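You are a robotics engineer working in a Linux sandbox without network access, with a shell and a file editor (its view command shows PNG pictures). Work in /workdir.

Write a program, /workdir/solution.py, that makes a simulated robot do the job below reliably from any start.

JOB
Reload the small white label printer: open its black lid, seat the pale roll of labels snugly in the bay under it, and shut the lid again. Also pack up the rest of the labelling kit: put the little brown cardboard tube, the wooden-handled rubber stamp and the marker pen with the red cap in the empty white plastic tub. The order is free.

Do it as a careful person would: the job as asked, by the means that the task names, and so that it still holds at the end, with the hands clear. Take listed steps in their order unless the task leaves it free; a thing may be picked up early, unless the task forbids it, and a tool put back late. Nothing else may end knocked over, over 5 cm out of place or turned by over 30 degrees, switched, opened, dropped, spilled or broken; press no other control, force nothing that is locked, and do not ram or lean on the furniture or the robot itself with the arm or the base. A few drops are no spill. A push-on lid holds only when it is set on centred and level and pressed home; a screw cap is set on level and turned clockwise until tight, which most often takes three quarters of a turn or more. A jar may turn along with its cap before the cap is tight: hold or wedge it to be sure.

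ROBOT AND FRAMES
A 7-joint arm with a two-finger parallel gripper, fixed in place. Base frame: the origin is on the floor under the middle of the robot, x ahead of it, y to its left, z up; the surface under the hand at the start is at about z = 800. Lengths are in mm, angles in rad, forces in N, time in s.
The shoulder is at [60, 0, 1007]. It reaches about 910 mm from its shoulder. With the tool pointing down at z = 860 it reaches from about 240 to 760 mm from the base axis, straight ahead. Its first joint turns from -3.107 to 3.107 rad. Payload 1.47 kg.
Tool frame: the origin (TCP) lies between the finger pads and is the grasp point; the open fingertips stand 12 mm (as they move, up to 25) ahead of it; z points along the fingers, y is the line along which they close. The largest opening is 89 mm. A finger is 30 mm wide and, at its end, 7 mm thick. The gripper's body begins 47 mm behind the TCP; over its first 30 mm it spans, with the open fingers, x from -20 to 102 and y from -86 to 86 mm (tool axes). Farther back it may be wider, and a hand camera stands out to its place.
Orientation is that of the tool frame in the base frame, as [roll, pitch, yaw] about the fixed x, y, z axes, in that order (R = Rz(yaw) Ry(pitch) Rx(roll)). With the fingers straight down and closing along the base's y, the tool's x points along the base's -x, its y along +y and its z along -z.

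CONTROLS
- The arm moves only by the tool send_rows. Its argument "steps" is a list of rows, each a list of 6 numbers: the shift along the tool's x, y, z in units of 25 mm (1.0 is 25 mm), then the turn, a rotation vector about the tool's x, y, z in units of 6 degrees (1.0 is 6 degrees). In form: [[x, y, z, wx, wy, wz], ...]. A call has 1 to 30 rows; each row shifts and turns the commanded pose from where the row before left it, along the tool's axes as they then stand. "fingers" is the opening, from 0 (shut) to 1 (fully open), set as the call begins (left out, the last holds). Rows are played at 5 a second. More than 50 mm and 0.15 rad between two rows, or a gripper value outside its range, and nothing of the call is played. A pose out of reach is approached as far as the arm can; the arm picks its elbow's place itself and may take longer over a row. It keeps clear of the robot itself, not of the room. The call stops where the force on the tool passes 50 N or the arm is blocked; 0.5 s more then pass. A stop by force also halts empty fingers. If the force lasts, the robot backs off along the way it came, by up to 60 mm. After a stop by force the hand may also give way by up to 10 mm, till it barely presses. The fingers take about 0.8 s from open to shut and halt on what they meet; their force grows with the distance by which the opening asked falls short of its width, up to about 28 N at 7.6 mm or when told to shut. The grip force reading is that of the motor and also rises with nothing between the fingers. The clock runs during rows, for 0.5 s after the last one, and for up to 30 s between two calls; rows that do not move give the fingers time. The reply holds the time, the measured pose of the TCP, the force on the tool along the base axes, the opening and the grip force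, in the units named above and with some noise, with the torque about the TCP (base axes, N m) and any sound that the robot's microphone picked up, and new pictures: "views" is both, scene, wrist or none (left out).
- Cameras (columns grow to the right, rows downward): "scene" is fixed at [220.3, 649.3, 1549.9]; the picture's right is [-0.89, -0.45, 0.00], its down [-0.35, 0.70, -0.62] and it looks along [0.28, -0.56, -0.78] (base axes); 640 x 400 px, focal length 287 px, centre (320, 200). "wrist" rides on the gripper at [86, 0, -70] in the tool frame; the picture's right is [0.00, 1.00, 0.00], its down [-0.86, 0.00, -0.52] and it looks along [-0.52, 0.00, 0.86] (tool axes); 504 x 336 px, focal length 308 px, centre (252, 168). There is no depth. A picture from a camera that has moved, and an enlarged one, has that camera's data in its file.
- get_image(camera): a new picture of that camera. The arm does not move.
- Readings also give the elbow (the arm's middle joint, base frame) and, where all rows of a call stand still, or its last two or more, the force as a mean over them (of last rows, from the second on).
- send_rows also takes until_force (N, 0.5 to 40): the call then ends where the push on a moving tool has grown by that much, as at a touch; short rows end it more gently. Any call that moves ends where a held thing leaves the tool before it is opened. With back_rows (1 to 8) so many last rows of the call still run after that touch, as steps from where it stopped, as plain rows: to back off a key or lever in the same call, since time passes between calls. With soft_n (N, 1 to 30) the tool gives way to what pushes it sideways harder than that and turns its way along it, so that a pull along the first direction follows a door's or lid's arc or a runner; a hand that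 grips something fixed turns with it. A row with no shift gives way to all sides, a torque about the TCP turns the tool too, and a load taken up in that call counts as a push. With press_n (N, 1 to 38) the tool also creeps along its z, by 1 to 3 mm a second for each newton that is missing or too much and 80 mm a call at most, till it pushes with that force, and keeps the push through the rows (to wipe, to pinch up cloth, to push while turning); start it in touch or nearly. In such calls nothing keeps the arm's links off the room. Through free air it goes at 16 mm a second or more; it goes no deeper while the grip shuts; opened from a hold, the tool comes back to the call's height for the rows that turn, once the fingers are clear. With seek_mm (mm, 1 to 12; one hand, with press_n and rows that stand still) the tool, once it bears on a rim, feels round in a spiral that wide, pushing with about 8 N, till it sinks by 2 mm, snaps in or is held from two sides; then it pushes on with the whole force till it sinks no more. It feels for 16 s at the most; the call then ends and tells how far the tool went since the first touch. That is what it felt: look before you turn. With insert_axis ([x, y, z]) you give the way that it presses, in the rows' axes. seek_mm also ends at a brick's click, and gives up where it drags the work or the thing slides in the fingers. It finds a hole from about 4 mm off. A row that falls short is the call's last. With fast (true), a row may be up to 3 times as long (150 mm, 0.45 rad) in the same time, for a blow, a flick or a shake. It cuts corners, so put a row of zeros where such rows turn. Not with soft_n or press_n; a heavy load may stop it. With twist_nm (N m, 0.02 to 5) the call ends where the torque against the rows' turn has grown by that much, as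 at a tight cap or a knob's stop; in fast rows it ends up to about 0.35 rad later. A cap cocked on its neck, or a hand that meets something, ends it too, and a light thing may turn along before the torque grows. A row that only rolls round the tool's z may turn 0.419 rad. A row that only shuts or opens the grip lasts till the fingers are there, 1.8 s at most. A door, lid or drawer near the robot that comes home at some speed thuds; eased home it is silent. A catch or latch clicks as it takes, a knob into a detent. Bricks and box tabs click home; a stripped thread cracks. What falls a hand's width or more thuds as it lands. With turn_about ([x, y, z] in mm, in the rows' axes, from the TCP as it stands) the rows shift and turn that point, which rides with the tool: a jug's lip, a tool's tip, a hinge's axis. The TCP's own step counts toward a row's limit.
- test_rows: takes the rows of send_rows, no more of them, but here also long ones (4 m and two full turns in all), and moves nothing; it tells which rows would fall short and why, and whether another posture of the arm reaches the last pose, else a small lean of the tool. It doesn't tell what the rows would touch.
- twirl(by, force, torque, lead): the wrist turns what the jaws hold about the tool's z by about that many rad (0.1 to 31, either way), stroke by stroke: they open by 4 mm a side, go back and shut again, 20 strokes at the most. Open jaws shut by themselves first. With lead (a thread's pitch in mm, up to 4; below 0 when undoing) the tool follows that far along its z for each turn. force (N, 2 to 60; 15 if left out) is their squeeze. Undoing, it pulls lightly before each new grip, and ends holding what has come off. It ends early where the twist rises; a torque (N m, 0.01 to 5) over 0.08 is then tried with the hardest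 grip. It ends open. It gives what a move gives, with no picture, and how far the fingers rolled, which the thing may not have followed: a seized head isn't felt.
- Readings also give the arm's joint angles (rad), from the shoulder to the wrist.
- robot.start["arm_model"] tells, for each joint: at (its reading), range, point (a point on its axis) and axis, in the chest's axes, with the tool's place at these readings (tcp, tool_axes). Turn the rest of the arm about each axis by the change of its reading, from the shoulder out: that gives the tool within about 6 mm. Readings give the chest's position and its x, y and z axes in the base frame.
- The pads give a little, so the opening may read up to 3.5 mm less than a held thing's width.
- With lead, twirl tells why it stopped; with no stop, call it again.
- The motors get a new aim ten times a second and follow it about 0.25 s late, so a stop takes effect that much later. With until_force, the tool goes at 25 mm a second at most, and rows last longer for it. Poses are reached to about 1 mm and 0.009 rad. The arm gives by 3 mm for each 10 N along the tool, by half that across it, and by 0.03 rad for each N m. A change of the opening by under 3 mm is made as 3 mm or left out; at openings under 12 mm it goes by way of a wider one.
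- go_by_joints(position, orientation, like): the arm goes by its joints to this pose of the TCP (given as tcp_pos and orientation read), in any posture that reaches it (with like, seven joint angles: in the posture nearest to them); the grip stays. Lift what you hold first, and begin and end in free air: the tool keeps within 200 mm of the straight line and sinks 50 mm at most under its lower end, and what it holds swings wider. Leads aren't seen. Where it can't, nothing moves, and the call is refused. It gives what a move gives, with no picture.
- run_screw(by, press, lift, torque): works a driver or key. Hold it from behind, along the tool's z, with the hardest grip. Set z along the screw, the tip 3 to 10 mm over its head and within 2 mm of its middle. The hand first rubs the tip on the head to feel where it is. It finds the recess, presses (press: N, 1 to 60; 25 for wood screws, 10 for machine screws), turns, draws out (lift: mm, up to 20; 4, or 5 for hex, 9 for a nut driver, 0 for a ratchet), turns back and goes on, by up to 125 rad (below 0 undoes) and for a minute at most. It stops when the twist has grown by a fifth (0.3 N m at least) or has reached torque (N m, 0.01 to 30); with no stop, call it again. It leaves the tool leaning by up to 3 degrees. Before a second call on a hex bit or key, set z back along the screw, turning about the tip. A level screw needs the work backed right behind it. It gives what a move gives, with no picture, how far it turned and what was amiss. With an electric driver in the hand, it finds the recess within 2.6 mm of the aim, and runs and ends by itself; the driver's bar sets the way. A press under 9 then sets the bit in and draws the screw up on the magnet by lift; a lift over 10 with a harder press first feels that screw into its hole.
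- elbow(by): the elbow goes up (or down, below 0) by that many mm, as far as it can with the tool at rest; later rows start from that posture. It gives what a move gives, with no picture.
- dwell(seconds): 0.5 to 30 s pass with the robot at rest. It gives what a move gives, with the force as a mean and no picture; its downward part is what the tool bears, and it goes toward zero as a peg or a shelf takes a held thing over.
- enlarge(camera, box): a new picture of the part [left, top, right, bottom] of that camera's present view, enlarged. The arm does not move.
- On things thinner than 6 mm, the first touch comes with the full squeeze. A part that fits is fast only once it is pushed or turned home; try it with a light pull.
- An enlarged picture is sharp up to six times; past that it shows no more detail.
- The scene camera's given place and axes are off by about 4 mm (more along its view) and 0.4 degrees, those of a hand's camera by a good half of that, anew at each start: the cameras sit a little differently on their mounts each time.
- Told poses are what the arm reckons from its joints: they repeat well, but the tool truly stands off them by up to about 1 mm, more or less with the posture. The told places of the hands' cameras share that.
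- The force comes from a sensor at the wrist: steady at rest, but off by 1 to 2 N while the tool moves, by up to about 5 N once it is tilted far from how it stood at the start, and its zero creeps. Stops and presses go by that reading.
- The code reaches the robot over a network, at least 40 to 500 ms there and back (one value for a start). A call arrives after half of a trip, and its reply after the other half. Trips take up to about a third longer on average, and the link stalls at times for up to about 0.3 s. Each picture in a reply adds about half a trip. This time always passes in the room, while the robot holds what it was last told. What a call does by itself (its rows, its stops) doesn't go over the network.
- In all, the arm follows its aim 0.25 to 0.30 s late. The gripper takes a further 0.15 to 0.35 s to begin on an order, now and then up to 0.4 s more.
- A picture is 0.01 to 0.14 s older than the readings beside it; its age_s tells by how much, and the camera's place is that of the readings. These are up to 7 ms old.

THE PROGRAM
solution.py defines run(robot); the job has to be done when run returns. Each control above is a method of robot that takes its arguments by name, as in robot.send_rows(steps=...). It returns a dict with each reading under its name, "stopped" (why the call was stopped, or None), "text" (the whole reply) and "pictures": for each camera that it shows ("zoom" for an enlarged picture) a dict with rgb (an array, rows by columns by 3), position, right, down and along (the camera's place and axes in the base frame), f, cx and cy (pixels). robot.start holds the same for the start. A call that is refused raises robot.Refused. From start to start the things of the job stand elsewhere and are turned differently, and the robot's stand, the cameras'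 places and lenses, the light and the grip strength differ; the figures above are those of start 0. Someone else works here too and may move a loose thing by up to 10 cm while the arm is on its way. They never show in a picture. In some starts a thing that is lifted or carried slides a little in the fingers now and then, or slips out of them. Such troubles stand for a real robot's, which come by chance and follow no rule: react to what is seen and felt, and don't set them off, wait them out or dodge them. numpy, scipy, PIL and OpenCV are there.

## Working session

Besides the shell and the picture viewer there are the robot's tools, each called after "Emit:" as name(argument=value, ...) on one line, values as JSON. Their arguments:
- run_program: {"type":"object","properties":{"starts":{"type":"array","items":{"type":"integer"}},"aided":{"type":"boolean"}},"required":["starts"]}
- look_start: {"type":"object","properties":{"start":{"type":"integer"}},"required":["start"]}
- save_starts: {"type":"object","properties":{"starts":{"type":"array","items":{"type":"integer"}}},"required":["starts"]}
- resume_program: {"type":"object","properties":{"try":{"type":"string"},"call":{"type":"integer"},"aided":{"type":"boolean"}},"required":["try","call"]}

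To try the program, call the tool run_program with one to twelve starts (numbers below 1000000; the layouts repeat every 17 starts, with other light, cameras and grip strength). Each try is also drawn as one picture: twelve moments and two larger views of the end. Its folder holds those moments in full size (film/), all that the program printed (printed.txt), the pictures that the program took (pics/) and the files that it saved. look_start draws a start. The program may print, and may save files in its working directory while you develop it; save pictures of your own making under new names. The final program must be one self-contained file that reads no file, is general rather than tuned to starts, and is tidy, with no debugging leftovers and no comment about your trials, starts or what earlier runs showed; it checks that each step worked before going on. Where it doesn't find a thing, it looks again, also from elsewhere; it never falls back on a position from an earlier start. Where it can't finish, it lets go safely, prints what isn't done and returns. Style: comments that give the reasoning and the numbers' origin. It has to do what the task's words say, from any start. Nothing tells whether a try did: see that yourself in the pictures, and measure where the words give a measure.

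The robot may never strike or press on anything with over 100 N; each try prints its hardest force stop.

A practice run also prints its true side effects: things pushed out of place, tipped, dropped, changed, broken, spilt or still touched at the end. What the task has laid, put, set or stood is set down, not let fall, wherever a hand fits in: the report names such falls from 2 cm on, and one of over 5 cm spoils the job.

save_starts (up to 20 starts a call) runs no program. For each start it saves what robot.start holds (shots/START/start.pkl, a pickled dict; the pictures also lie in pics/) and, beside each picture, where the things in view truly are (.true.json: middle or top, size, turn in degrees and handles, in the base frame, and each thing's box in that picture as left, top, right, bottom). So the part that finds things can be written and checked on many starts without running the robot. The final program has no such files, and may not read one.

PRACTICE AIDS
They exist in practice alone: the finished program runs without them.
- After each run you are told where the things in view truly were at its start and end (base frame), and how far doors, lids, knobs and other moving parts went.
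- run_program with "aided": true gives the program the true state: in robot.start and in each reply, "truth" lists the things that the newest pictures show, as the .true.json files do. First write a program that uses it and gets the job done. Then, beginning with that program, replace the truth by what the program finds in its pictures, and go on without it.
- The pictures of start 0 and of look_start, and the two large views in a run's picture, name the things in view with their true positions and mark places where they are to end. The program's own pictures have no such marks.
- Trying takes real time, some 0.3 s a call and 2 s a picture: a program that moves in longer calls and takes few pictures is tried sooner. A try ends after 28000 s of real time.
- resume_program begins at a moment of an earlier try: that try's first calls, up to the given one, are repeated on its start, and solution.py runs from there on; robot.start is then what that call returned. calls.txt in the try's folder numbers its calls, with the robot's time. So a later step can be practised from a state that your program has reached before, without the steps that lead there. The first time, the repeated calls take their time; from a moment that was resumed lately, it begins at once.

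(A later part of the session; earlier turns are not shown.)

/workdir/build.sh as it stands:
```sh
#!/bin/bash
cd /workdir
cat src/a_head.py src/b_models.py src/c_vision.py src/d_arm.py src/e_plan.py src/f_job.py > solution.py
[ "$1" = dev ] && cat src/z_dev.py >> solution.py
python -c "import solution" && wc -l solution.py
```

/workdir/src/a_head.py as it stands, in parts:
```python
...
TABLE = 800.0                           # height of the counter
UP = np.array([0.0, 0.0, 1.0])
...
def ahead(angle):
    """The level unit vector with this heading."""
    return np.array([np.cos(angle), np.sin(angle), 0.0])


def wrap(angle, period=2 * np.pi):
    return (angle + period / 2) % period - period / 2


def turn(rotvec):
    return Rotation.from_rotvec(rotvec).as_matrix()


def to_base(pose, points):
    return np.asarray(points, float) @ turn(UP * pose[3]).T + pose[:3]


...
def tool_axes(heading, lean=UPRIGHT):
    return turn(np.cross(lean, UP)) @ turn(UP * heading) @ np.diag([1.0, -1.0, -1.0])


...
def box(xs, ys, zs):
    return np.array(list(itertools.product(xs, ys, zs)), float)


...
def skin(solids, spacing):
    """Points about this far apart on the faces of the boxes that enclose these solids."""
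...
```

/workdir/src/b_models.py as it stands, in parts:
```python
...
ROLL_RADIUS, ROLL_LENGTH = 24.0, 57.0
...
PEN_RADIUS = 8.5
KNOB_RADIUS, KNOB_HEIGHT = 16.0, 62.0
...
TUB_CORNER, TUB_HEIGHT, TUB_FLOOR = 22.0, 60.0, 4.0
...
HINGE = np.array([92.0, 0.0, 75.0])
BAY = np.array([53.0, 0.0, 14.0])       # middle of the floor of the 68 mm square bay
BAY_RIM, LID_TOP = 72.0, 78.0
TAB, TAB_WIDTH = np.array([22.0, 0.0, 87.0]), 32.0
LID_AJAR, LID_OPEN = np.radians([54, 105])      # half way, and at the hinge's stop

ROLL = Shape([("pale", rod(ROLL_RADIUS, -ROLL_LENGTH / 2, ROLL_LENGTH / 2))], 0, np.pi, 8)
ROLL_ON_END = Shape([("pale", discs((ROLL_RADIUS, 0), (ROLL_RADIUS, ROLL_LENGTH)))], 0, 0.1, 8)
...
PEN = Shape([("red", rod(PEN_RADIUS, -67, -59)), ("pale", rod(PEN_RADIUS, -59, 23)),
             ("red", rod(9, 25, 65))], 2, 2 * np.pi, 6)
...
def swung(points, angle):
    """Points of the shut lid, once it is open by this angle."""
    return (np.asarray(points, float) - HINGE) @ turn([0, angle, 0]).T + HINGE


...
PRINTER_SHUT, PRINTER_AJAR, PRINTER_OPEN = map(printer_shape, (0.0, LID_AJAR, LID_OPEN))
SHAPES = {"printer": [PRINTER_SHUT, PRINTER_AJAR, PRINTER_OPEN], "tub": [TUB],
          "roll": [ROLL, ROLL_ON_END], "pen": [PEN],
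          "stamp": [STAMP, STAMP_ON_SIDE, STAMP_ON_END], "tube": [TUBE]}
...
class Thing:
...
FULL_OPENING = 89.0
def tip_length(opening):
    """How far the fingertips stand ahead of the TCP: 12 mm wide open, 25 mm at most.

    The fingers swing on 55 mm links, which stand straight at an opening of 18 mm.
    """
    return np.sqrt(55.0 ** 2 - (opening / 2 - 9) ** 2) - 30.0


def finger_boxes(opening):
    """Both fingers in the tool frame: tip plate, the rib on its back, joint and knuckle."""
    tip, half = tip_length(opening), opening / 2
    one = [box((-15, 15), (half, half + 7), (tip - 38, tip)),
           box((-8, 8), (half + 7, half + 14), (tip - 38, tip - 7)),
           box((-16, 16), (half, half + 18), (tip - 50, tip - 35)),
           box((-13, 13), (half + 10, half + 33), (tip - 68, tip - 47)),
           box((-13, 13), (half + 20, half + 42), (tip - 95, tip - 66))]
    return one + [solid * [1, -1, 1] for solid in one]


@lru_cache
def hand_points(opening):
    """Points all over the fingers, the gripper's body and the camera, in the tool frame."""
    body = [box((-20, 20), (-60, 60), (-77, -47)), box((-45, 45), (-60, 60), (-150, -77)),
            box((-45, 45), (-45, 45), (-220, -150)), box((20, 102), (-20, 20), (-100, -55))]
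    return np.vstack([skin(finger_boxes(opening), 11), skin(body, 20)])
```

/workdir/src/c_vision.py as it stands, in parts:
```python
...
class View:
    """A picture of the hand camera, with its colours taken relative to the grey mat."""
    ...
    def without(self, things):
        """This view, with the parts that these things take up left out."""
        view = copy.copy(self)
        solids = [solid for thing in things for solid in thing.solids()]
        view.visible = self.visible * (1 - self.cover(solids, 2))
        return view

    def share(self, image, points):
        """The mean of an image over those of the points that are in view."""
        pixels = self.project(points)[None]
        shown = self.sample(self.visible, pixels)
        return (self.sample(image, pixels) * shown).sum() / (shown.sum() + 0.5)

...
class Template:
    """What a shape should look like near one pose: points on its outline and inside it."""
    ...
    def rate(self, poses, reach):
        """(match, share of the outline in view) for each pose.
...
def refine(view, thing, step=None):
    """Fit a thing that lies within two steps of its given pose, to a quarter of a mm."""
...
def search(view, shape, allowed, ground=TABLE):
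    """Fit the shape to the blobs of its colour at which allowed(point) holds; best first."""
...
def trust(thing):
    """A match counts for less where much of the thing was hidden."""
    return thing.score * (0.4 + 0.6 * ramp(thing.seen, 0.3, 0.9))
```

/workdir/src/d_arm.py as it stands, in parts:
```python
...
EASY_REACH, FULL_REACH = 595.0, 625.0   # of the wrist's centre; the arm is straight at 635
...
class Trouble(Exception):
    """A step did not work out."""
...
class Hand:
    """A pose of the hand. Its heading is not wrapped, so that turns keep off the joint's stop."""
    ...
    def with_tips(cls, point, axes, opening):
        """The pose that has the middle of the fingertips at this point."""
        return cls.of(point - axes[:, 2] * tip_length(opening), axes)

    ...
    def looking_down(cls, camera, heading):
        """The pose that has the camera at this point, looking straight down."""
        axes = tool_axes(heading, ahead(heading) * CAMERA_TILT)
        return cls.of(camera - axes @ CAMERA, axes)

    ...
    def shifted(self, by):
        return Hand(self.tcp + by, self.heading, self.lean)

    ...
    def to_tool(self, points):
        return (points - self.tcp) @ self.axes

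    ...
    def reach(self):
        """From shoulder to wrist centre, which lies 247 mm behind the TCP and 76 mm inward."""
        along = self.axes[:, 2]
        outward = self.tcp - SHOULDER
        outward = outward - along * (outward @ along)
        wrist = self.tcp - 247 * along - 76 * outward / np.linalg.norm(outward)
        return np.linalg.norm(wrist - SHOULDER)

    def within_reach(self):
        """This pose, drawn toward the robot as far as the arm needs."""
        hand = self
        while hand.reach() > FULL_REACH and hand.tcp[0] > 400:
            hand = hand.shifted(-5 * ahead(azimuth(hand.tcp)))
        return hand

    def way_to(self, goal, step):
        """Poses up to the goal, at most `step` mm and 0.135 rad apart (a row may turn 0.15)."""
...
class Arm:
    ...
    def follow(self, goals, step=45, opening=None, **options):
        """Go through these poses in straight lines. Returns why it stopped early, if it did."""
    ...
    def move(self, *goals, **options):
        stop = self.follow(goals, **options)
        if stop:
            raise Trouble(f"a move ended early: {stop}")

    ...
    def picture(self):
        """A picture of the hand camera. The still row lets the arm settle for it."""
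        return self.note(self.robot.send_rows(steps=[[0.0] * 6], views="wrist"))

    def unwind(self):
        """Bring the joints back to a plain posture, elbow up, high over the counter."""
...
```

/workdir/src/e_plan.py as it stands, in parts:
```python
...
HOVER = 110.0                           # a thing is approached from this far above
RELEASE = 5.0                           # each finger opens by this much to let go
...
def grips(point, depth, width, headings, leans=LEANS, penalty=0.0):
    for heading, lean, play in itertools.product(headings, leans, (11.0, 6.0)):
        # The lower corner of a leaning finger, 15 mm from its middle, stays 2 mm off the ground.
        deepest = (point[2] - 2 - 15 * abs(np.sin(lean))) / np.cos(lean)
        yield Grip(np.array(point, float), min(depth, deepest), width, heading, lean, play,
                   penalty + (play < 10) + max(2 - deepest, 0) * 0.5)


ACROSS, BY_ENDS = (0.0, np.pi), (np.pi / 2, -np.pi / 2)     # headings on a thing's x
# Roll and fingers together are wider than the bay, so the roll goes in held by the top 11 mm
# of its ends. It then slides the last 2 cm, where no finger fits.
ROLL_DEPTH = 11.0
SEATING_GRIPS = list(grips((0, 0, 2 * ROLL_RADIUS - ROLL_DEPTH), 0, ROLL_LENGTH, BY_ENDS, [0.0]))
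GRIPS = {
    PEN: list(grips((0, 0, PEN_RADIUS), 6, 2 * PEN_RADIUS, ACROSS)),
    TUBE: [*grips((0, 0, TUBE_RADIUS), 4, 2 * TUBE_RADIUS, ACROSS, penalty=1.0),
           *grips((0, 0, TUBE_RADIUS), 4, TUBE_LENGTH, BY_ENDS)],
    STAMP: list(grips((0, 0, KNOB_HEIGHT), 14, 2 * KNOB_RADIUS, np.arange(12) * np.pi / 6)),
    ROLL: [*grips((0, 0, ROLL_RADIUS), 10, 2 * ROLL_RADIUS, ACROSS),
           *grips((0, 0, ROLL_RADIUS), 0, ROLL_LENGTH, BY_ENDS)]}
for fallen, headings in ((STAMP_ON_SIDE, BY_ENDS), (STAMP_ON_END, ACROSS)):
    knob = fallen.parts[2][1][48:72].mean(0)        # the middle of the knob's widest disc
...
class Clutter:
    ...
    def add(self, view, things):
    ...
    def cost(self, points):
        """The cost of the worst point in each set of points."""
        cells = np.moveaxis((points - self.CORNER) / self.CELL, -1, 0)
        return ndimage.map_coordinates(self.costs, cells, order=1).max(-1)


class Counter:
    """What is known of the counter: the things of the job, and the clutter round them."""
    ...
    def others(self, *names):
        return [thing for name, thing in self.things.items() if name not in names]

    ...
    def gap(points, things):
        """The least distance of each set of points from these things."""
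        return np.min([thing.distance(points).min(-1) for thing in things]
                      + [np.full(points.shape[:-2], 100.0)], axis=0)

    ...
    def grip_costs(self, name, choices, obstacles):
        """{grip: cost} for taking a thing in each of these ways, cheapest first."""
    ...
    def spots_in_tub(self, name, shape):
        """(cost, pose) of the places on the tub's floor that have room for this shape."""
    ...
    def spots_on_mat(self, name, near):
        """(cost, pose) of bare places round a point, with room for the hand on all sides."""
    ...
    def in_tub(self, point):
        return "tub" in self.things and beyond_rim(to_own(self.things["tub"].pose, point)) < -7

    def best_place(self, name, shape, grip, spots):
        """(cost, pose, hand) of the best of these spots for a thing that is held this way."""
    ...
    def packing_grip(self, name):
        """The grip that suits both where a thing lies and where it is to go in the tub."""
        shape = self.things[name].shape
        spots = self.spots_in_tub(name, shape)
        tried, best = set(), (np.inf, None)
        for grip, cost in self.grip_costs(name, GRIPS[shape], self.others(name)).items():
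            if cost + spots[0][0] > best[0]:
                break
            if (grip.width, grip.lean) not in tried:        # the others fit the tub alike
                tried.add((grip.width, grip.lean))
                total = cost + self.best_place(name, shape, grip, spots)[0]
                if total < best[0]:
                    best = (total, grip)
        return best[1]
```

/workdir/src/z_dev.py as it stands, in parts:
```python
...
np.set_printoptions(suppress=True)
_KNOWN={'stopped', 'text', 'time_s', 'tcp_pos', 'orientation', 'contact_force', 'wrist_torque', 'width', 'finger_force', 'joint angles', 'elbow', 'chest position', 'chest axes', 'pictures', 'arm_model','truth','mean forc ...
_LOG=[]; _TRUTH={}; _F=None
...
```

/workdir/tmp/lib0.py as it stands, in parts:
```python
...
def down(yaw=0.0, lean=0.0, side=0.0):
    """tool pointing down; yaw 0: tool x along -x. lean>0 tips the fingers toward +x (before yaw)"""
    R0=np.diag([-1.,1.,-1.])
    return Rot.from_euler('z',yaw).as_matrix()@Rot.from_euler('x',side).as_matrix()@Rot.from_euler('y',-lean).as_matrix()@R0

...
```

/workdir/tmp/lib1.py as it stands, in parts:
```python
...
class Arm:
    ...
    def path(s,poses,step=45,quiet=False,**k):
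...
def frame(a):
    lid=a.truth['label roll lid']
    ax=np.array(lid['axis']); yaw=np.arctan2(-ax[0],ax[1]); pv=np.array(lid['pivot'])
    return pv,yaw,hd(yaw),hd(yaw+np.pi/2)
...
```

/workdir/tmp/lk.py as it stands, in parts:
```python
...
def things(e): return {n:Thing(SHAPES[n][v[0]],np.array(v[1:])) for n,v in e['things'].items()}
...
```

View /workdir/tmp/a.png

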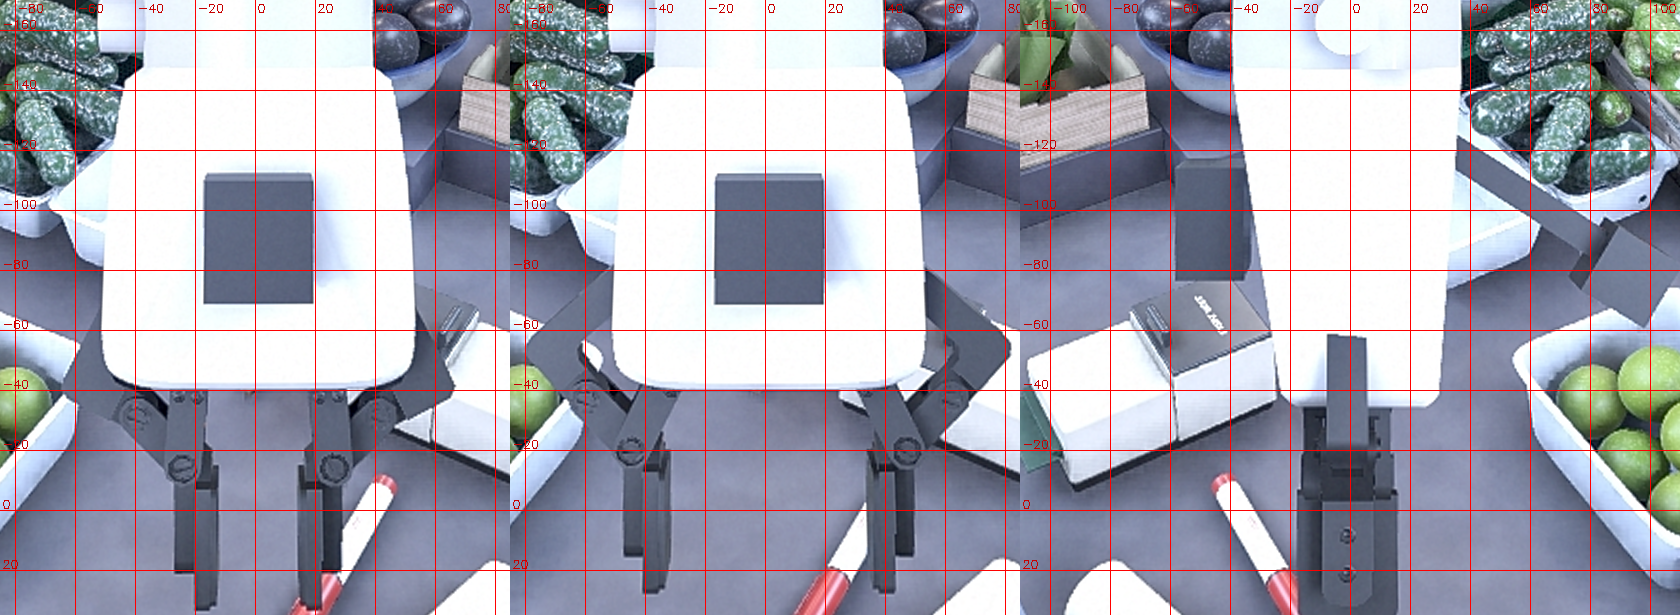

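```bash
cd /workdir && python - <<'E'
B='src/b_models.py'
s=open(B).read()
a=s.index("def finger_boxes")
s=s[:a]+'''def finger_boxes(opening):
    """Both fingers in the tool frame: tip plate, the rib on its back, joint, link and knuckle."""
    tip, half = tip_length(opening), opening / 2
    one = [box((-15, 15), (half, half + 7), (tip - 38, tip)),
           box((-8, 8), (half + 7, half + 14), (tip - 38, tip - 7)),
           box((-16, 16), (half, half + 19), (tip - 57, tip - 35)),
           box((-12, 12), (half + 12, half + 34), (tip - 68, tip - 54)),
           box((-7, 7), (half + 30, min(half + 50, 86)), (tip - 85, tip - 64))]
    return one + [solid * [1, -1, 1] for solid in one]


# Palm, housing, wrist, the block on the housing's back, the camera's bracket and the camera.
HAND_BODY = [box((-24, 24), (-51, 51), (-85, -47)), box((-35, 35), (-50, 50), (-147, -85)),
             box((-42, 42), (-50, 50), (-220, -147)), box((-56, -35), (-18, 18), (-120, -83)),
             box((35, 72), (-10, 10), (-125, -88)), box((72, 110), (-18, 18), (-100, -62))]


@lru_cache
def hand_points(opening):
    """Points all over the hand, in the tool frame."""
    return np.vstack([skin(finger_boxes(opening), 12), skin(HAND_BODY, 20)])


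'''
open(B,'w').write(s)
E
cat > src/f_job.py <<'E'
# --------------------------------------------------------------------------------------- job

KIT = ("pen", "tube", "stamp")          # the long pen needs the empty tub, the tall stamp is last
# A clear view of the right thing matches by over 0.8, look-alikes by 0.7 at most. Less will do
# for a thing that is where it was expected, and in the tub, where nothing else is red or brown.
SURE, LIKELY = 0.78, 0.35
# Camera places (x, y, heading). From 460 mm over the counter a picture spans 750 x 500 mm.
OVERVIEW, CLOSE_VIEW = 460.0, 350.0
SURVEY = [(400, 220, 0), (400, 440, 0), (640, 420, 0), (640, 200, 0), (660, -40, 0), (400, 0, 0)]
WIDER_SURVEY = [(420, -200, -1.5), (420, 150, -1.5), (420, 300, 1.5), (560, 560, 0.7),
                (740, 150, 0), (620, -250, -0.4)]
ATTEMPTS = 8


class Lost(Trouble):
    """A thing is nowhere to be seen, so that trying again is of no use."""


class Moved(Trouble):
    """A thing is seen in a new place, so that the step has to be planned again."""


@dataclass(eq=False)
class Load:
    """What the hand holds."""
    name: str
    shape: Shape
    grip: Grip
    origin: np.ndarray                  # where it was taken from
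    solids: list                        # in the tool frame


class Job:
    def __init__(self, robot):
        self.arm, self.counter = Arm(robot), Counter()
        self.things = self.counter.things
        self.astray = {}                # things that have to be looked for, and near which point
        self.mat, self.offset = None, np.zeros(2)
        self.load = None
        self.seated = False

    # Moving about

    def travel(self, goal, opening=None):
        """Go up, across and down again, on the lowest level on which the way is clear."""
        points = hand_points(round(max(opening or 0, self.arm.opening)))
        if self.load:
            points = np.vstack([points, skin(self.load.solids, 12)])
        for level in TABLE + np.array([50, 80, 110, 140, 175, 230]):
            ends = [hand.shifted(UP * max(level - hand.to_base(points)[:, 2].min(), 0))
                    for hand in (self.arm.hand, goal)]
            ends = [hand.within_reach() for hand in ends]
            swept = np.array([hand.to_base(points) for hand in ends[0].way_to(ends[1], 20)])
            costs = self.counter.clutter.cost(swept)
            if (self.counter.gap(swept, self.things.values()).min() > 15
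                    and costs.max() < 1 + min(max(costs[0], costs[-1]), 3)):
                break
        self.arm.move(*ends, goal, opening=opening)

    def back_off(self):
        """After trouble: take stock of the fingers, and go up out of the way."""
        if not self.feel_load() and self.arm.reply["finger_force"] > 8:
            self.arm.grip(self.arm.opening + 2 * RELEASE)
        rise = TABLE + 130 - self.arm.hand.tcp[2]
        if rise > 0:
            self.arm.follow([self.arm.hand.shifted(UP * rise).within_reach()])
        if np.abs(self.arm.reply["joint angles"][4]) > 2.2:
            self.arm.unwind()

    # Looking

    def look(self):
        reply = self.arm.picture()
        self.feel_load()
        view = View(reply, self.mat, self.offset, self.load.solids if self.load else ())
        if self.mat is None:
            self.mat = view.mat
        return view

    def look_from(self, x, y, heading, height=OVERVIEW):
        goal = Hand.looking_down(np.array([x, y, TABLE + height]), heading).within_reach()
        self.travel(goal, FULL_OPENING)
        return self.look()

    def look_at(self, point, heading=0.0):
        """A close view from above. The camera cannot come nearer than x = 400."""
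        return self.look_from(max(point[0], 400), point[1], heading, CLOSE_VIEW)

    def spot(self, view, name, shapes, near=None):
        """The best match for a thing in a view: anywhere, or within 200 mm of a point."""
        def allowed(point):
            return (150 < point[0] < 950 and -400 < point[1] < 750
                    and (near is None or np.linalg.norm(point[:2] - near[:2]) < 200))

        # The other things are left out, so that none of them is taken for this one.
        view = view.without(self.counter.others(name, "tub", *self.astray))
        found = [thing for shape in shapes for thing in search(view, shape, allowed)]
        best = max(found, key=trust, default=None)
        if best and name != "tub" and self.counter.in_tub(best.pose[:3]):
            best = refine(view, Thing(best.shape, best.pose + [0, 0, TUB_FLOOR, 0]))
        return best

    def accept(self, name, thing):
        """Take this match for the thing, if it is good enough."""
        if thing is None:
            return False
        self.report(name, thing)
        inside = name in KIT and self.counter.in_tub(thing.pose[:3])
        if trust(thing) < (LIKELY if inside else SURE):
            return False
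        self.things[name] = thing
        self.astray.pop(name, None)
        return True

    def recheck(self, view, name, exactly=True):
        """Fit a known thing to a new view. If it should show there but doesn't, it is astray."""
        old = self.things[name]
        inside = self.counter.in_tub(old.pose[:3])
        clear = view.without(self.counter.others(name, "tub" if inside else name))
        if Template(clear, old.shape, old.pose).rate(old.pose[None], 1.5)[1][0] < 0.4:
            return
        new = refine(clear, old)
        self.report(name, new)
        if new.score < 0.7:             # shaded, or moved? Does another place match better?
            shapes = [old.shape] if name == "printer" else SHAPES[name]
            rivals = [refine(clear, old, 30), self.spot(view, name, shapes, old.pose)]
            rival = max(filter(None, rivals), key=trust)
            if trust(rival) > trust(new) + 0.15:
                if not self.accept(name, rival):
                    self.astray[name] = old.pose[:3]
                return
        if new.score < LIKELY:
            self.astray[name] = old.pose[:3]
        elif exactly or new.seen > 0.8:
            self.things[name] = new

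    def review(self, view, name):
        """Fit this thing to a new view, and see that the others are still in their places."""
        self.recheck(view, name)
        if not self.load:               # a held thing creeps in the fingers: no time for that
            for other in set(self.things) - set(self.astray) - {name}:
                self.recheck(view, other, exactly=False)

    def report(self, name, new):
        pass

    def survey(self):
        """Look over the whole counter: find the things and map the clutter."""
        views = [self.look_from(*place) for place in SURVEY]
        for name, shapes in SHAPES.items():
            found = []
            for view in views:
                found += filter(None, [self.spot(view, name, shapes[:1])])
                if found and trust(found[-1]) > 0.9:
                    break
            best = max(found, key=trust, default=None)
            if not self.accept(name, best):
                self.astray[name] = best.pose[:3] if best else np.array([500.0, 200.0, TABLE])
        for view in views:
            self.counter.clutter.add(view, self.things.values())

    def find(self, name):
        """The thing as last fitted. If it is astray, look for it from more and more places."""
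        if name not in self.astray:
            return self.things[name]
        if self.load:
            self.put_on_mat()
        x, y, _ = self.astray[name]
        places = sorted(SURVEY + WIDER_SURVEY, key=lambda at: np.hypot(at[0] - x, at[1] - y))
        for place in [(max(x, 400), y, 0.0)] + places:
            thing = self.spot(self.look_from(*place), name, SHAPES[name])
            if thing and LIKELY < trust(thing) < 0.9:   # worth a closer look
                thing = self.spot(self.look_at(thing.pose), name, SHAPES[name], thing.pose)
            if self.accept(name, thing):
                return thing
        raise Lost(f"the {name} is nowhere to be seen")

    def inspect(self, name):
        """Look straight down on a thing, which also shows best how much room there is round it."""
        view = self.look_at(self.find(name).pose)
        self.review(view, name)
        self.counter.clutter.add(view, self.things.values())
        return self.find(name)

    def confirm(self, name, planned):
        """Look again, and give the thing's pose now. It has to be about where it was planned for."""
        load = self.load
        view = self.look()
        if load is not self.load:
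            raise Trouble(f"the {load.name} slipped out")
        self.review(view, name)
        now = self.things[name]
        if name in self.astray:
            raise Trouble(f"the {name} is not where it was")
        if (now.shape is not planned.shape or np.linalg.norm(now.pose[:3] - planned.pose[:3]) > 12
                or abs(wrap(now.pose[3] - planned.pose[3])) > 0.2):
            raise Moved(f"the {name} has been moved")
        return now.pose

    def calibrate(self):
        """Measure how the camera sits on its mount.

        Seen from straight above with opposite headings, the printer seems displaced by the
        same amount in opposite directions.
        """
        printer = self.find("printer")
        fits = []
        for side in (1, -1):
            view = self.look_from(*printer.pose[:2], side * np.pi / 2, 300)
            self.recheck(view, "printer")
            fits.append(self.find("printer").pose)
        half = (fits[0] - fits[1]) / 2
        if np.linalg.norm(half[:3]) > 8 or abs(half[3]) > 0.04:
            raise Trouble("the printer has moved between two pictures")
        self.offset += view.axes[:2] @ half[:3]
        self.things["printer"].pose += half

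    # Taking and setting down

    def feel_load(self):
        """Whether the fingers still have their load. The pads give by up to 3.5 mm."""
        if self.load and abs(self.arm.opening - self.load.grip.width) > 4.5:
            self.astray[self.load.name] = self.arm.hand.tcp
            self.load = None
        return self.load is not None

    def take(self, name, grip):
        thing = self.things[name]
        self.travel(grip.hand(thing.pose).shifted(UP * HOVER), grip.opening())
        self.arm.move(grip.hand(self.confirm(name, thing)).shifted(UP * 40))
        pose = self.confirm(name, thing)
        hand = grip.hand(pose)
        self.astray[name] = pose[:3]    # should the fingers push it or miss it
        self.arm.move(hand, until_force=5)
        if abs(self.arm.grip(grip.width - 8) - grip.width) > 4.5:
            self.arm.grip(grip.opening())
            raise Trouble(f"the fingers missed the {name}")
        solids = [hand.to_tool(solid) for solid in self.things.pop(name).solids()]
        self.load = Load(name, thing.shape, grip, pose[:3], solids)
        self.arm.move(hand.shifted(UP * 30))
        if not self.feel_load():
            raise Trouble(f"the {name} stayed behind")

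    def set_down(self, hand, early):
        """Lower the load till it touches, which may be `early` mm above this pose, and let go."""
        name = self.load.name
        if not self.arm.follow([hand.shifted(UP * 12)], step=5, until_force=4):
            self.arm.follow([hand.shifted(UP * -5)], step=2, until_force=3)
        if not self.feel_load():
            raise Trouble(f"the {name} slipped out")
        print(name, "touch", round(self.arm.hand.tcp[2] - hand.tcp[2], 1))
        if self.arm.hand.tcp[2] - hand.tcp[2] > early:
            raise Trouble(f"the {name} met something on its way down")
        self.arm.move(self.arm.hand.shifted(UP * 1))
        self.arm.grip(self.arm.opening + 2 * RELEASE)
        self.load = None
        self.astray[name] = hand.tcp
        self.arm.move(self.arm.hand.shifted(UP * HOVER).within_reach())

    def put_on_mat(self):
        """Put the load down on a bare place near where it came from."""
        load = self.load
        spots = self.counter.spots_on_mat(load.name, load.origin)
        _, _, hand = self.counter.best_place(load.name, load.shape, load.grip, spots)
        self.travel(hand.shifted(UP * 50))
        self.set_down(hand, 25)

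    # The kit

    def is_packed(self, name):
        self.find("tub")
        return self.counter.in_tub(self.find(name).pose[:3])

    def pack(self, name):
        if not self.load:
            if self.is_packed(name):
                return
            self.inspect(name)
            self.find("tub")
            self.take(name, self.counter.packing_grip(name))
        load, tub = self.load, self.things["tub"]
        spots = self.counter.spots_in_tub(name, load.shape)
        _, pose, hand = self.counter.best_place(name, load.shape, load.grip, spots)
        self.travel(hand.shifted(UP * HOVER))
        self.arm.move(hand.shifted(self.confirm("tub", tub)[:3] - tub.pose[:3] + UP * 65))
        shift = self.confirm("tub", tub)[:3] - tub.pose[:3]
        self.set_down(hand.shifted(shift), 20)
        self.things[name] = Thing(load.shape, pose + np.append(shift, 0))
        del self.astray[name]
        self.inspect("tub")
        if not self.is_packed(name):
            raise Trouble(f"the {name} is not in the tub")

    # The printer

    @staticmethod
    def over(pose, x, z, opening=0.0, lean=0.0):
        """The hand in line with the printer, its fingertips at (x, 0, z) in the printer's frame."""
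        axes = tool_axes(pose[3], ahead(pose[3]) * lean)
        return Hand.with_tips(to_base(pose, [x, 0, z]), axes, opening)

    def see_lid(self):
        """Look straight down on the printer: the lid's state, and whether the bay holds the roll.

        The farther the lid is open, the more of the bay's white rim shows. The floor of the
        empty bay lies in shadow, while the roll's top is bright.
        """
        for _ in range(3):
            pose = self.find("printer").pose
            view = self.look_at(to_base(pose, BAY), pose[3])
            printer = max((refine(view, Thing(shape, pose)) for shape in SHAPES["printer"]),
                          key=trust)
            self.report("printer", printer)
            if trust(printer) > 0.65:
                rim, middle = (view.share(view.match["pale"], to_base(printer.pose, points))
                               for points in (BAY_SIDES, BAY_MIDDLE))
                print("rim", round(rim, 2), "middle", round(middle, 2))
                shape = PRINTER_SHUT if rim < 0.15 else PRINTER_AJAR if rim < 0.85 else PRINTER_OPEN
                self.things["printer"] = replace(printer, shape=shape)
                return shape, shape is PRINTER_OPEN and middle > 0.6
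            self.astray["printer"] = pose[:3]
        raise Trouble("the printer cannot be made out")

    def open_lid(self):
        """Swing the lid half open by its tab, then push it on to its stop.

        The wrist cannot follow the whole swing, but friction holds the lid at any angle.
        """
        printer = self.things["printer"]

        def on_tab(pose, lean, angle=0.0):
            axes = turn(UP * pose[3]) @ turn([0, angle, 0]) @ tool_axes(0.0, ahead(0) * lean)
            return Hand.with_tips(to_base(pose, swung(TAB - 2 * UP, angle)), axes, TAB_WIDTH)

        # Leaning outward at first keeps the wrist within reach at the end of the swing.
        lean = min(np.radians([18, 24, 30]), key=lambda lean: lean + max(
            on_tab(printer.pose, lean, LID_AJAR).reach() - EASY_REACH, 0))
        self.travel(on_tab(printer.pose, lean).shifted(UP * HOVER), TAB_WIDTH + 20)
        self.arm.move(on_tab(self.confirm("printer", printer), lean).shifted(UP * 45))
        pose = self.confirm("printer", printer)
        self.arm.move(on_tab(pose, lean), until_force=5)
        if abs(self.arm.grip(0) - TAB_WIDTH) > 4.5:
            raise Trouble("the fingers missed the lid's tab")
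        self.things["printer"] = Thing(PRINTER_OPEN, pose)      # the most that it may take up
        self.arm.move(*(on_tab(pose, lean, angle) for angle in np.linspace(0, LID_AJAR, 19)[1:]))
        self.arm.grip(TAB_WIDTH + 22)
        self.arm.move(self.arm.hand.shifted(-30 * self.arm.hand.axes[:, 2]))
        # The shut fingers push 55 mm above the hinge, till their front is 10 mm past it.
        self.arm.move(self.over(pose, 12, 175), opening=0)
        self.arm.move(self.over(pose, 12, 130))
        self.arm.move(self.over(pose, HINGE[0] - 5, 130), step=5)
        self.arm.move(self.over(pose, 50, 130))

    def take_roll(self):
        """Take the roll by its ends. If they cannot be got at, first lay it somewhere better."""
        roll = self.inspect("roll")
        obstacles = self.counter.others("roll")
        choices = GRIPS[roll.shape] + (SEATING_GRIPS if roll.shape is ROLL else [])
        grip = next(iter(self.counter.grip_costs("roll", choices, obstacles)))
        self.take("roll", grip)
        if grip not in SEATING_GRIPS:
            if roll.shape is ROLL_ON_END:
                self.load.shape, self.load.grip = ROLL, ROLL_LAID_OVER
            self.put_on_mat()
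            raise Moved("the roll had to be laid elsewhere first")

    def put_roll_in(self):
        printer = self.things["printer"]

        def on_rim(pose):               # 3 mm toward the front keeps the camera off the lid
            return self.over(pose, BAY[0] - 3, BAY_RIM, ROLL_LENGTH)

        self.travel(on_rim(printer.pose).shifted(UP * 70))
        self.arm.move(on_rim(self.confirm("printer", printer)).shifted(UP * 45))
        self.set_down(on_rim(self.confirm("printer", printer)), 5)

    def feel_roll(self):
        """Whether the roll lies on the bay's floor. The shut fingers feel for its top."""
        pose = self.things["printer"].pose
        lean = np.radians(12)           # so that the camera clears the lid
        top = self.over(pose, BAY[0], BAY[2] + 2 * ROLL_RADIUS, lean=lean)
        self.travel(top.shifted(UP * 60), 0)
        self.arm.move(top.shifted(UP * 30))
        touched = self.arm.follow([top.shifted(UP * -10)], step=3, until_force=4)
        height = self.arm.hand.tcp[2] - top.tcp[2]
        print("roll top", bool(touched), round(height, 1))
        self.arm.move(self.arm.hand.shifted(UP * HOVER))
        return bool(touched) and height < 6

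    def shut_lid(self):
        """Wipe the lid shut with the near edge of the fingertips, the tab passing between them."""
        printer = self.things["printer"]
        opening = TAB_WIDTH + 14

        def on_lid(pose, angle):        # that edge is 15 mm from the middle of the fingers
            x, _, z = swung([HINGE[0] - 60, 0, LID_TOP], angle)
            return self.over(pose, x + 15, z, opening)

        def behind(pose, height):       # the open lid's top edge leans 23 mm past the hinge
            return self.over(pose, HINGE[0] + 23 + 8 + 15, height, opening)

        self.travel(behind(printer.pose, 185), opening)
        pose = self.confirm("printer", printer)
        self.arm.move(behind(pose, 135), until_force=5)
        self.arm.move(*(on_lid(pose, angle) for angle in np.radians(np.arange(90, 9, -5))), step=6)
        touched = self.arm.follow([on_lid(pose, 0).shifted(-8 * UP)], step=2, until_force=10)
        height = self.arm.hand.tcp[2] - on_lid(pose, 0).tcp[2]
        print("lid top", bool(touched), round(height, 1))
        self.arm.move(self.arm.hand.shifted(UP * 60))
        if not touched or height > 3:
            raise Trouble("the lid did not come home")

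    def reload(self):
        """Do whatever the printer needs next, till it is shut with the roll in its bay."""
        for _ in range(6):
            if self.load:
                self.put_roll_in()
            lid, filled = self.see_lid()
            if self.seated and lid is PRINTER_SHUT:
                return
            if self.seated or lid is PRINTER_AJAR:
                self.shut_lid()
            elif lid is PRINTER_SHUT:
                self.open_lid()
            elif not filled:
                self.take_roll()
            elif self.feel_roll():
                self.seated = True
            else:
                raise Trouble("the roll is jammed in the bay")
        raise Trouble("the printer is not ready yet")

    def attempt(self, step):
        """Try a step till it works. Every step begins from what is seen and held at the time."""
        for _ in range(ATTEMPTS):
            try:
                step()
                return True
            except (Trouble, self.arm.robot.Refused) as trouble:
                print(f"{self.arm.reply['time_s']:.0f} s: {str(trouble)[:70]}")
                self.recover(keep_load=isinstance(trouble, Moved))
                if isinstance(trouble, Lost):
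                    break
        self.recover(keep_load=False)
        return False

    def recover(self, keep_load):
        """Get clear. A load that met with trouble may sit askew, so it is put down."""
        for _ in range(3):
            try:
                self.back_off()
                if self.load and not keep_load:
                    self.put_on_mat()
                return
            except (Trouble, self.arm.robot.Refused) as trouble:
                print(f"{self.arm.reply['time_s']:.0f} s: {str(trouble)[:70]}")


def run(robot):
    job = Job(robot)
    look_into_tub = partial(job.inspect, "tub")
    steps = {f"the {name} is not in the tub": partial(job.pack, name) for name in KIT}
    steps["the printer is not reloaded and shut"] = job.reload
    for step in (job.survey, job.calibrate, look_into_tub, *steps.values(), look_into_tub):
        job.attempt(step)
    # Each step first looks whether it is done, so a second round both checks and makes good.
    undone = [what for what, step in steps.items() if not job.attempt(step)]
    print("Not done: " + "; ".join(undone) if undone else "Done.")
E
python - <<'E'
def sub(f,a,b):
    s=open(f).read(); assert s.count(a)==1,(f,a); open(f,'w').write(s.replace(a,b))
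B,P,Z='/workdir/src/b_models.py','/workdir/src/e_plan.py','/workdir/src/z_dev.py'
sub(B,"BAY_RIM, LID_TOP = 72.0, 78.0\n","""BAY_RIM, LID_TOP = 72.0, 78.0
BAY_SIDES = box(np.arange(20, 87, 3), (-36, 36), [BAY_RIM])
BAY_MIDDLE = BAY + box(np.arange(-10, 11, 5), np.arange(-15, 16, 5), [2 * ROLL_RADIUS])
""")
sub(P,"""    ROLL: [*grips((0, 0, ROLL_RADIUS), 10, 2 * ROLL_RADIUS, ACROSS),
           *grips((0, 0, ROLL_RADIUS), 0, ROLL_LENGTH, BY_ENDS)]}
""","""    ROLL: [*grips((0, 0, ROLL_RADIUS), 10, 2 * ROLL_RADIUS, ACROSS, penalty=12.0),
           *grips((0, 0, ROLL_RADIUS), 0, ROLL_LENGTH, BY_ENDS, penalty=12.0)],
    ROLL_ON_END: list(grips((0, 0, ROLL_LENGTH / 2), 10, 2 * ROLL_RADIUS, ALL_ROUND, [STEEP]))}
[ROLL_LAID_OVER, _] = grips((0, 0, ROLL_RADIUS), 10, 2 * ROLL_RADIUS, [0.0], [STEEP - np.pi / 2])
""")
sub(P,"2 * KNOB_RADIUS, np.arange(12) * np.pi / 6))","2 * KNOB_RADIUS, ALL_ROUND))")
sub(P,"# headings on a thing's x\n","""# headings on a thing's x
ALL_ROUND = np.arange(12) * np.pi / 6
# A roll that stands on end is taken with this lean and laid down with a quarter turn less. The
# two keep the back of the hand and the camera equally far off the counter.
STEEP = np.radians(58)
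""")
sub(P,"    PEN: list(grips((0, 0, PEN_RADIUS), 6, 2 * PEN_RADIUS, ACROSS)),","""    PEN: [*grips((0, 0, PEN_RADIUS), 6, 2 * PEN_RADIUS, ACROSS),
          *grips((-32, 0, PEN_RADIUS), 6, 2 * PEN_RADIUS, ACROSS, penalty=4.0)],""")
sub(P,"if (grip.width, grip.lean) not in tried:        # the others fit the tub alike\n                tried.add((grip.width, grip.lean))","kind = (grip.width, grip.lean, grip.point[0] * np.cos(grip.heading))\n            if kind not in tried:       # grips of one kind fit the tub alike\n                tried.add(kind)")
sub(Z,"'mean force'}","'mean force',\"joints allow a turn about the tool's z of\"}")
E
cat >> src/z_dev.py <<'E'
import os as _os
if _os.path.exists('/workdir/tmp/SURVEY_ONLY') or 'SURVEY_ONLY' in globals():
    def _run(robot):
        job=Job(robot)
        for step in (job.survey,job.calibrate,*[partial(job.inspect,n) for n in ('tub','pen','tube','stamp','roll')]): job.attempt(step)
        job.look()
E
./build.sh dev
```

```text
1364 solution.py
```

Emit:
run_program(starts=[22], aided=true)

```text
start 22: the program ran to its end; ended at 277 s after 134 calls; force stops 0; side effects: none; picture: runs/016_start22/film.png
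truly, at the start (base frame, mm): label roll lid middle [518.0, 114.0, 876.0], turned to -0.0 degrees (shut 0.0, open 105.0); label roll middle [480.0, 288.0, 824.0], turned 101.0 degrees; spent roll core middle [607.0, 205.0, 806.0], turned 53.0 degrees; empty white tub middle [681.0, 86.0, 830.0], turned 1.0 degrees; rubber stamp middle [437.0, 476.0, 839.0], turned -33.0 degrees; marker pen middle [354.0, 539.0, 809.0], turned -66.0 degrees; label printer middle [469.0, 109.0, 836.0], turned -84.0 degrees; avocado middle [652.0, -154.0, 953.0], turned 127.0 degrees; avocado middle [679.0, -102.0, 942.0], turned -132.0 degrees; lettuce middle [513.0, -262.0, 920.0], turned 96.0 degrees; avocado middle [720.0, -98.0, 977.0], turned 86.0 degrees; avocado middle [713.0, -162.0, 955.0], turned 107.0 degrees; avocado middle [728.0, -76.0, 921.0], turned 118.0 degrees; avocado middle [680.0, -156.0, 905.0], turned -73.0 degrees; avocado middle [762.0, -54.0, 955.0], turned 97.0 degrees; avocado middle [759.0, -105.0, 958.0], turned 87.0 degrees
truly, at the end (base frame, mm): label roll lid middle [518.0, 117.0, 876.0], turned to -0.0 degrees (shut 0.0, open 105.0); spent roll core middle [735.0, 69.0, 810.0], turned -119.0 degrees; empty white tub middle [676.0, 88.0, 830.0], turned 1.0 degrees; rubber stamp middle [636.0, 106.0, 843.0], turned 32.0 degrees; marker pen middle [674.0, 92.0, 813.0], turned -149.0 degrees; label printer middle [469.0, 112.0, 836.0], turned -84.0 degrees; avocado middle [720.0, -98.0, 977.0], turned 86.0 degrees; avocado middle [728.0, -76.0, 921.0], turned 118.0 degrees; avocado middle [762.0, -54.0, 955.0], turned 97.0 degrees; avocado middle [713.0, -162.0, 955.0], turned 107.0 degrees; lime middle [729.0, 307.0, 829.0], turned 179.0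 degrees; dark cucumber middle [768.0, -17.0, 817.0], turned 41.0 degrees; deep enamel bowl middle [737.0, -143.0, 898.0], turned 96.0 degrees; lime middle [756.0, 339.0, 856.0], turned -164.0 degrees; lime middle [711.0, 364.0, 828.0], turned -136.0 degrees; avocado middle [780.0, -156.0, 946.0], turned 80.0 degrees
truly, parts that move: label roll lid turns from 0 (shut) to 105 (open) degrees: -0 at the start, -0 to 103.1 on the way, -0 at the end; water mister trigger turns from 0 (shut) to 20 (open) degrees: -0 at the start, -0 to -0 on the way, -0 at the end
pen touch -0.4
tube touch -3.8
stamp touch 0.0
rim 0.0 middle 0.21
rim 0.99 middle 0.11
roll touch -0.1
rim 0.99 middle 0.93
roll top True 1.3
rim 0.99 middle 0.95
lid top True -0.7
rim 0.0 middle 0.24
rim 0.0 middle 0.2
Done.
```

View /workdir/runs/016_start22/film.png

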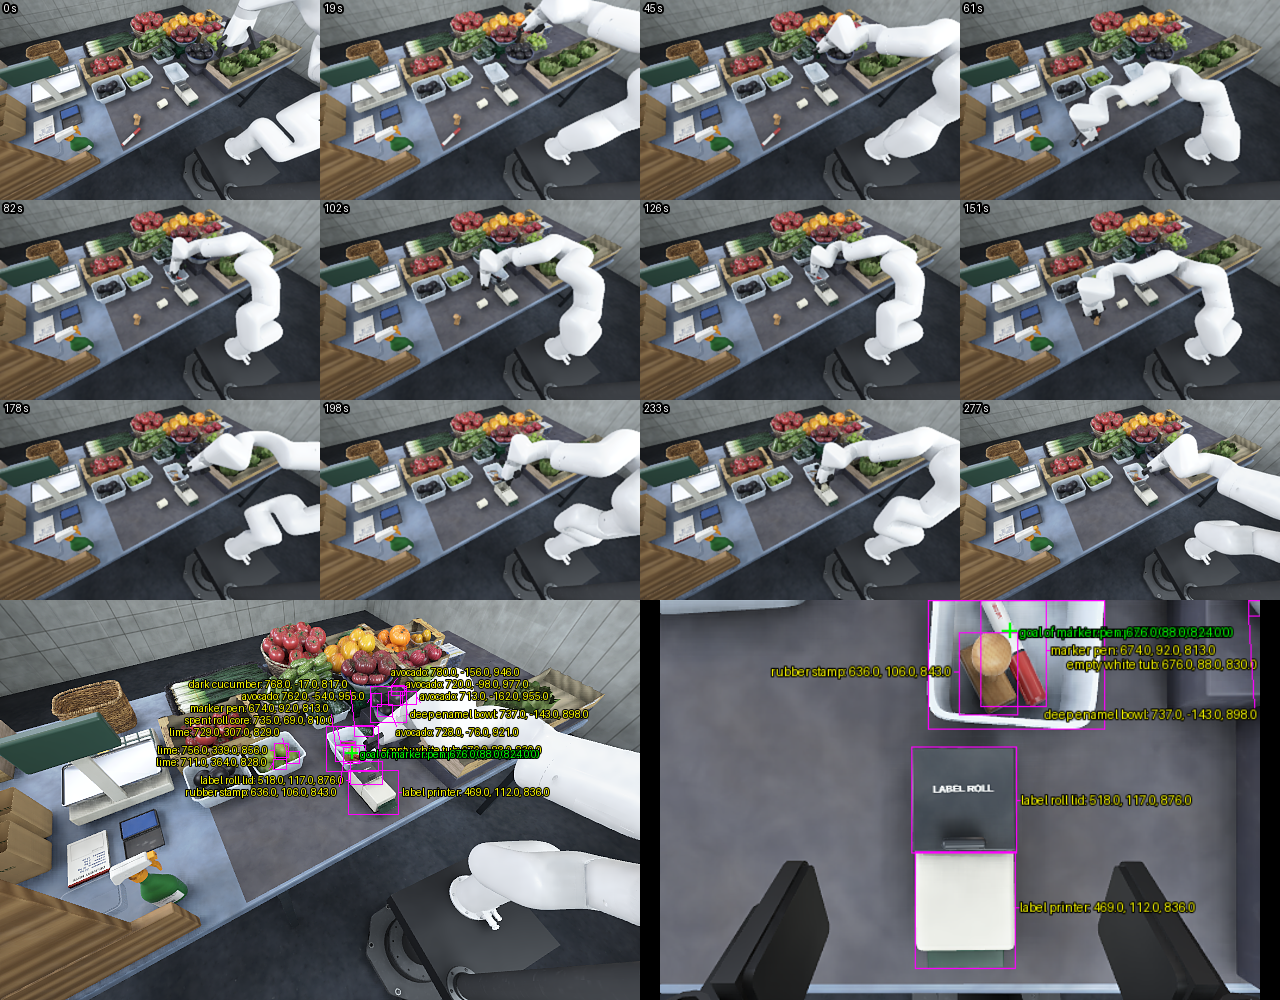

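```bash
cd /workdir && grep -v "FIT" runs/016_start22/log.txt | tail -62 | cut -c1-170 | sed 's/ q\[.*\]//' ; grep -c LOOK runs/016_start22/log.txt
```

```text
LOOK 29 mat [ 4.7  -0.02 -0.08] 
t185.3 tcp[480.4 112.7 907.7] h6 l[24.  3.] F[0.2, -0.2, -0.2] w51.9 g0.1 
t187.6 tcp[481.1 111.4 908.3] h6 l[24.  2.] F[0.5, -2.8, 0.8] w31.9 g28.1 
t191.9 tcp[538.7 119.3 958.1] h6 l[-30.  -3.] F[-1.0, -1.1, 2.4] w31.9 g28.0 
t194.2 tcp[538.7 119.3 957.4] h6 l[-30.  -3.] F[0.1, 0.1, -0.1] w54.5 g0.2 
t195.0 tcp[553.6 120.8 982.9] h6 l[-30.  -3.] F[-0.3, -0.1, -0.3] w54.5 g0.0 
t196.7 tcp[ 481.7  112.8 1000.5] h6 l[-0.  0.] F[0.2, -0.3, -0.2] w0.0 g23.2 
t197.8 tcp[480.4 112.2 953.6] h6 l[ 0. -0.] F[0.1, 0.2, 0.0] w0.0 g22.4 
t201.6 tcp[555.1 119.6 953.7] h6 l[ 0. -0.] F[-0.1, -0.2, 0.0] w0.0 g23.1 
t202.7 tcp[518.5 116.7 954. ] h6 l[-0.  0.] F[0.3, 0.0, -0.3] w0.0 g22.8 
t206.3 tcp[ 484.3  112.7 1046.5] h6 l[31.  3.] F[0.4, -0.1, -0.2] w88.7 g0.1 
t207.2 tcp[ 484.4  112.7 1046.6] h6 l[31.  3.] F[0.5, -0.2, -0.1] w88.7 g0.0 
LOOK 30 mat [ 4.71 -0.02 -0.08] 
t209.4 tcp[ 442.6  288.8 1044.4] h0 l[31. -0.] F[0.5, -0.2, -0.4] w88.7 g0.1 
t210.3 tcp[ 442.6  288.9 1044.5] h0 l[31. -0.] F[0.4, -0.1, -0.3] w88.7 g0.2 
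LOOK 31 mat [ 4.63 -0.02 -0.08] 
t213.1 tcp[480.1 288.2 968.2] h11 l[ 0. -0.] F[0.1, 0.1, 0.0] w78.9 g0.1 
t213.9 tcp[479.9 288.3 968.4] h11 l[ 0. -0.] F[0.2, 0.1, 0.1] w78.9 g0.0 
LOOK 32 mat [ 4.76 -0.02 -0.08] 
t215.3 tcp[479.  289.4 898.7] h11 l[-0.  0.] F[0.2, -0.2, 0.0] w78.9 g0.1 
t216.2 tcp[478.9 289.4 898.9] h11 l[-0.  0.] F[-0.1, -0.1, -0.1] w78.9 g0.0 
LOOK 33 mat [ 4.73 -0.02 -0.08] 
t218.8 tcp[478.3 288.4 858.2] h12 l[ 0. -0.] F[-0.1, 0.1, 0.0] w78.9 g0.1 
t221.0 tcp[478.2 288.7 858.3] h12 l[ 0. -0.] F[0.1, 0.2, 0.1] w57.1 g21.8 
t221.9 tcp[479.  288.3 888.3] h12 l[-0.  0.] F[0.0, -0.2, -1.0] w57.1 g21.6 
t224.2 tcp[519.  118.3 964.5] h6 l[ 0. -0.] F[0.0, -0.2, -1.2] w57.1 g22.0 
t225.0 tcp[518.9 118.5 964.2] h6 l[0. 0.] F[-0.1, -0.2, -1.1] w57.1 g21.5 
LOOK 34 mat [ 4.75 -0.02 -0.08] in hand [ 1.1 -0.4 34.2]
t226.4 tcp[518.4 115.2 938.5] h15 l[0. 0.] F[0.0, -0.2, -0.8] w57.1 g22.0 
t227.3 tcp[518.1 115.6 938.5] h15 l[ 0. -0.] F[0.1, -0.2, -0.9] w57.1 g22.7 
LOOK 35 mat [ 4.71 -0.02 -0.08] in hand [ 1.  -0.2 34.5]
t229.8 tcp[515.6 118.1 905.1] h7 l[-0.  0.] F[0.1, 0.0, -0.7] w57.1 g22.1 
t232.1 tcp[517.1 117.7 893.3] h7 l[-0.  0.] F[-0.3, -0.3, -0.6] w57.1 g22.2 stopped in row 8: the force on the tool changed by as mu
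t232.9 tcp[517.  117.6 894.1] h7 l[-0.  0.] F[0.0, -0.1, -1.2] w57.1 g22.1 
t235.0 tcp[517.  117.6 894.2] h6 l[-0. -0.] F[0.0, -0.3, -0.2] w67.3 g0.1 
t236.3 tcp[ 516.3  117.6 1004.2] h6 l[-0. -0.] F[-0.1, -0.2, -0.3] w67.3 g0.1 
t239.2 tcp[ 481.6  114.1 1045.7] h7 l[31.  3.] F[-0.1, -0.2, -0.3] w88.7 g0.1 
t240.0 tcp[ 481.7  114.2 1045.7] h7 l[31.  3.] F[0.3, -0.1, -0.3] w88.7 g0.1 
LOOK 36 mat [ 4.7  -0.02 -0.08] 
t242.9 tcp[518.5 118.2 945.6] h6 l[12.  1.] F[0.3, -0.3, -0.3] w0.0 g21.8 
t243.8 tcp[516.8 118.  916.4] h6 l[12.  1.] F[-0.1, -0.2, -0.1] w0.0 g22.4 
t246.8 tcp[517.2 117.7 887. ] h6 l[12.  1.] F[0.2, 0.1, -0.2] w0.0 g21.9 stopped in row 12: the force on the tool changed by as much
t248.3 tcp[517.1 118.1 997.2] h6 l[12.  1.] F[0.1, -0.3, -0.2] w0.0 g22.1 
t251.0 tcp[ 485.8  114.6 1045.2] h6 l[31.  3.] F[0.7, -0.1, -0.3] w88.7 g0.2 
t251.9 tcp[ 486.1  113.8 1045.3] h6 l[31.  4.] F[0.6, -0.4, -0.3] w88.7 g0.1 
LOOK 37 mat [ 4.68 -0.02 -0.08] 
t254.6 tcp[ 606.4  126.3 1008.7] h6 l[0. 0.] F[-0.1, 0.1, -0.3] w46.1 g0.0 
t255.4 tcp[ 606.4  126.3 1008.7] h6 l[0. 0.] F[-0.1, 0.1, -0.2] w46.1 g0.2 
LOOK 38 mat [ 4.68 -0.02 -0.08] 
t258.4 tcp[604.6 127.  958. ] h6 l[ 0. -0.] F[0.0, -0.2, -0.2] w46.1 g0.1 
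t263.3 tcp[515.3 117.9 911.9] h6 l[-0. -0.] F[0.0, 0.0, 0.0] w46.1 g0.2 
t266.0 tcp[515.2 118.1 900.5] h6 l[ 0. -0.] F[-0.5, -0.6, 1.2] w46.1 g0.0 stopped in row 10: the force on the tool changed by as muc
t267.0 tcp[515.1 118.  960.9] h6 l[-0.  0.] F[0.4, -0.2, -0.2] w46.1 g0.1 
t270.0 tcp[ 482.5  113.5 1045.5] h6 l[31.  3.] F[0.4, -0.4, -0.4] w88.7 g0.0 
t270.9 tcp[ 482.7  113.6 1045.2] h6 l[31.  3.] F[0.3, -0.4, -0.5] w88.7 g0.1 
LOOK 39 mat [ 4.74 -0.02 -0.08] 
t272.9 tcp[ 640.2   86.6 1045.5] h0 l[31. -0.] F[0.2, -0.5, -0.3] w88.7 g0.1 
t273.8 tcp[ 639.8   86.9 1045.4] h0 l[31. -0.] F[0.3, -0.1, -0.4] w88.7 g0.1 
LOOK 40 mat [ 4.6  -0.02 -0.08] 
t276.0 tcp[ 485.4  113.8 1045.5] h5 l[31.  3.] F[0.5, -0.3, -0.3] w88.7 g0.0 
t276.9 tcp[ 485.4  114.  1045.8] h5 l[31.  3.] F[0.5, -0.2, -0.3] w88.7 g0.1 
LOOK 41 mat [ 4.73 -0.02 -0.08] 
42
```

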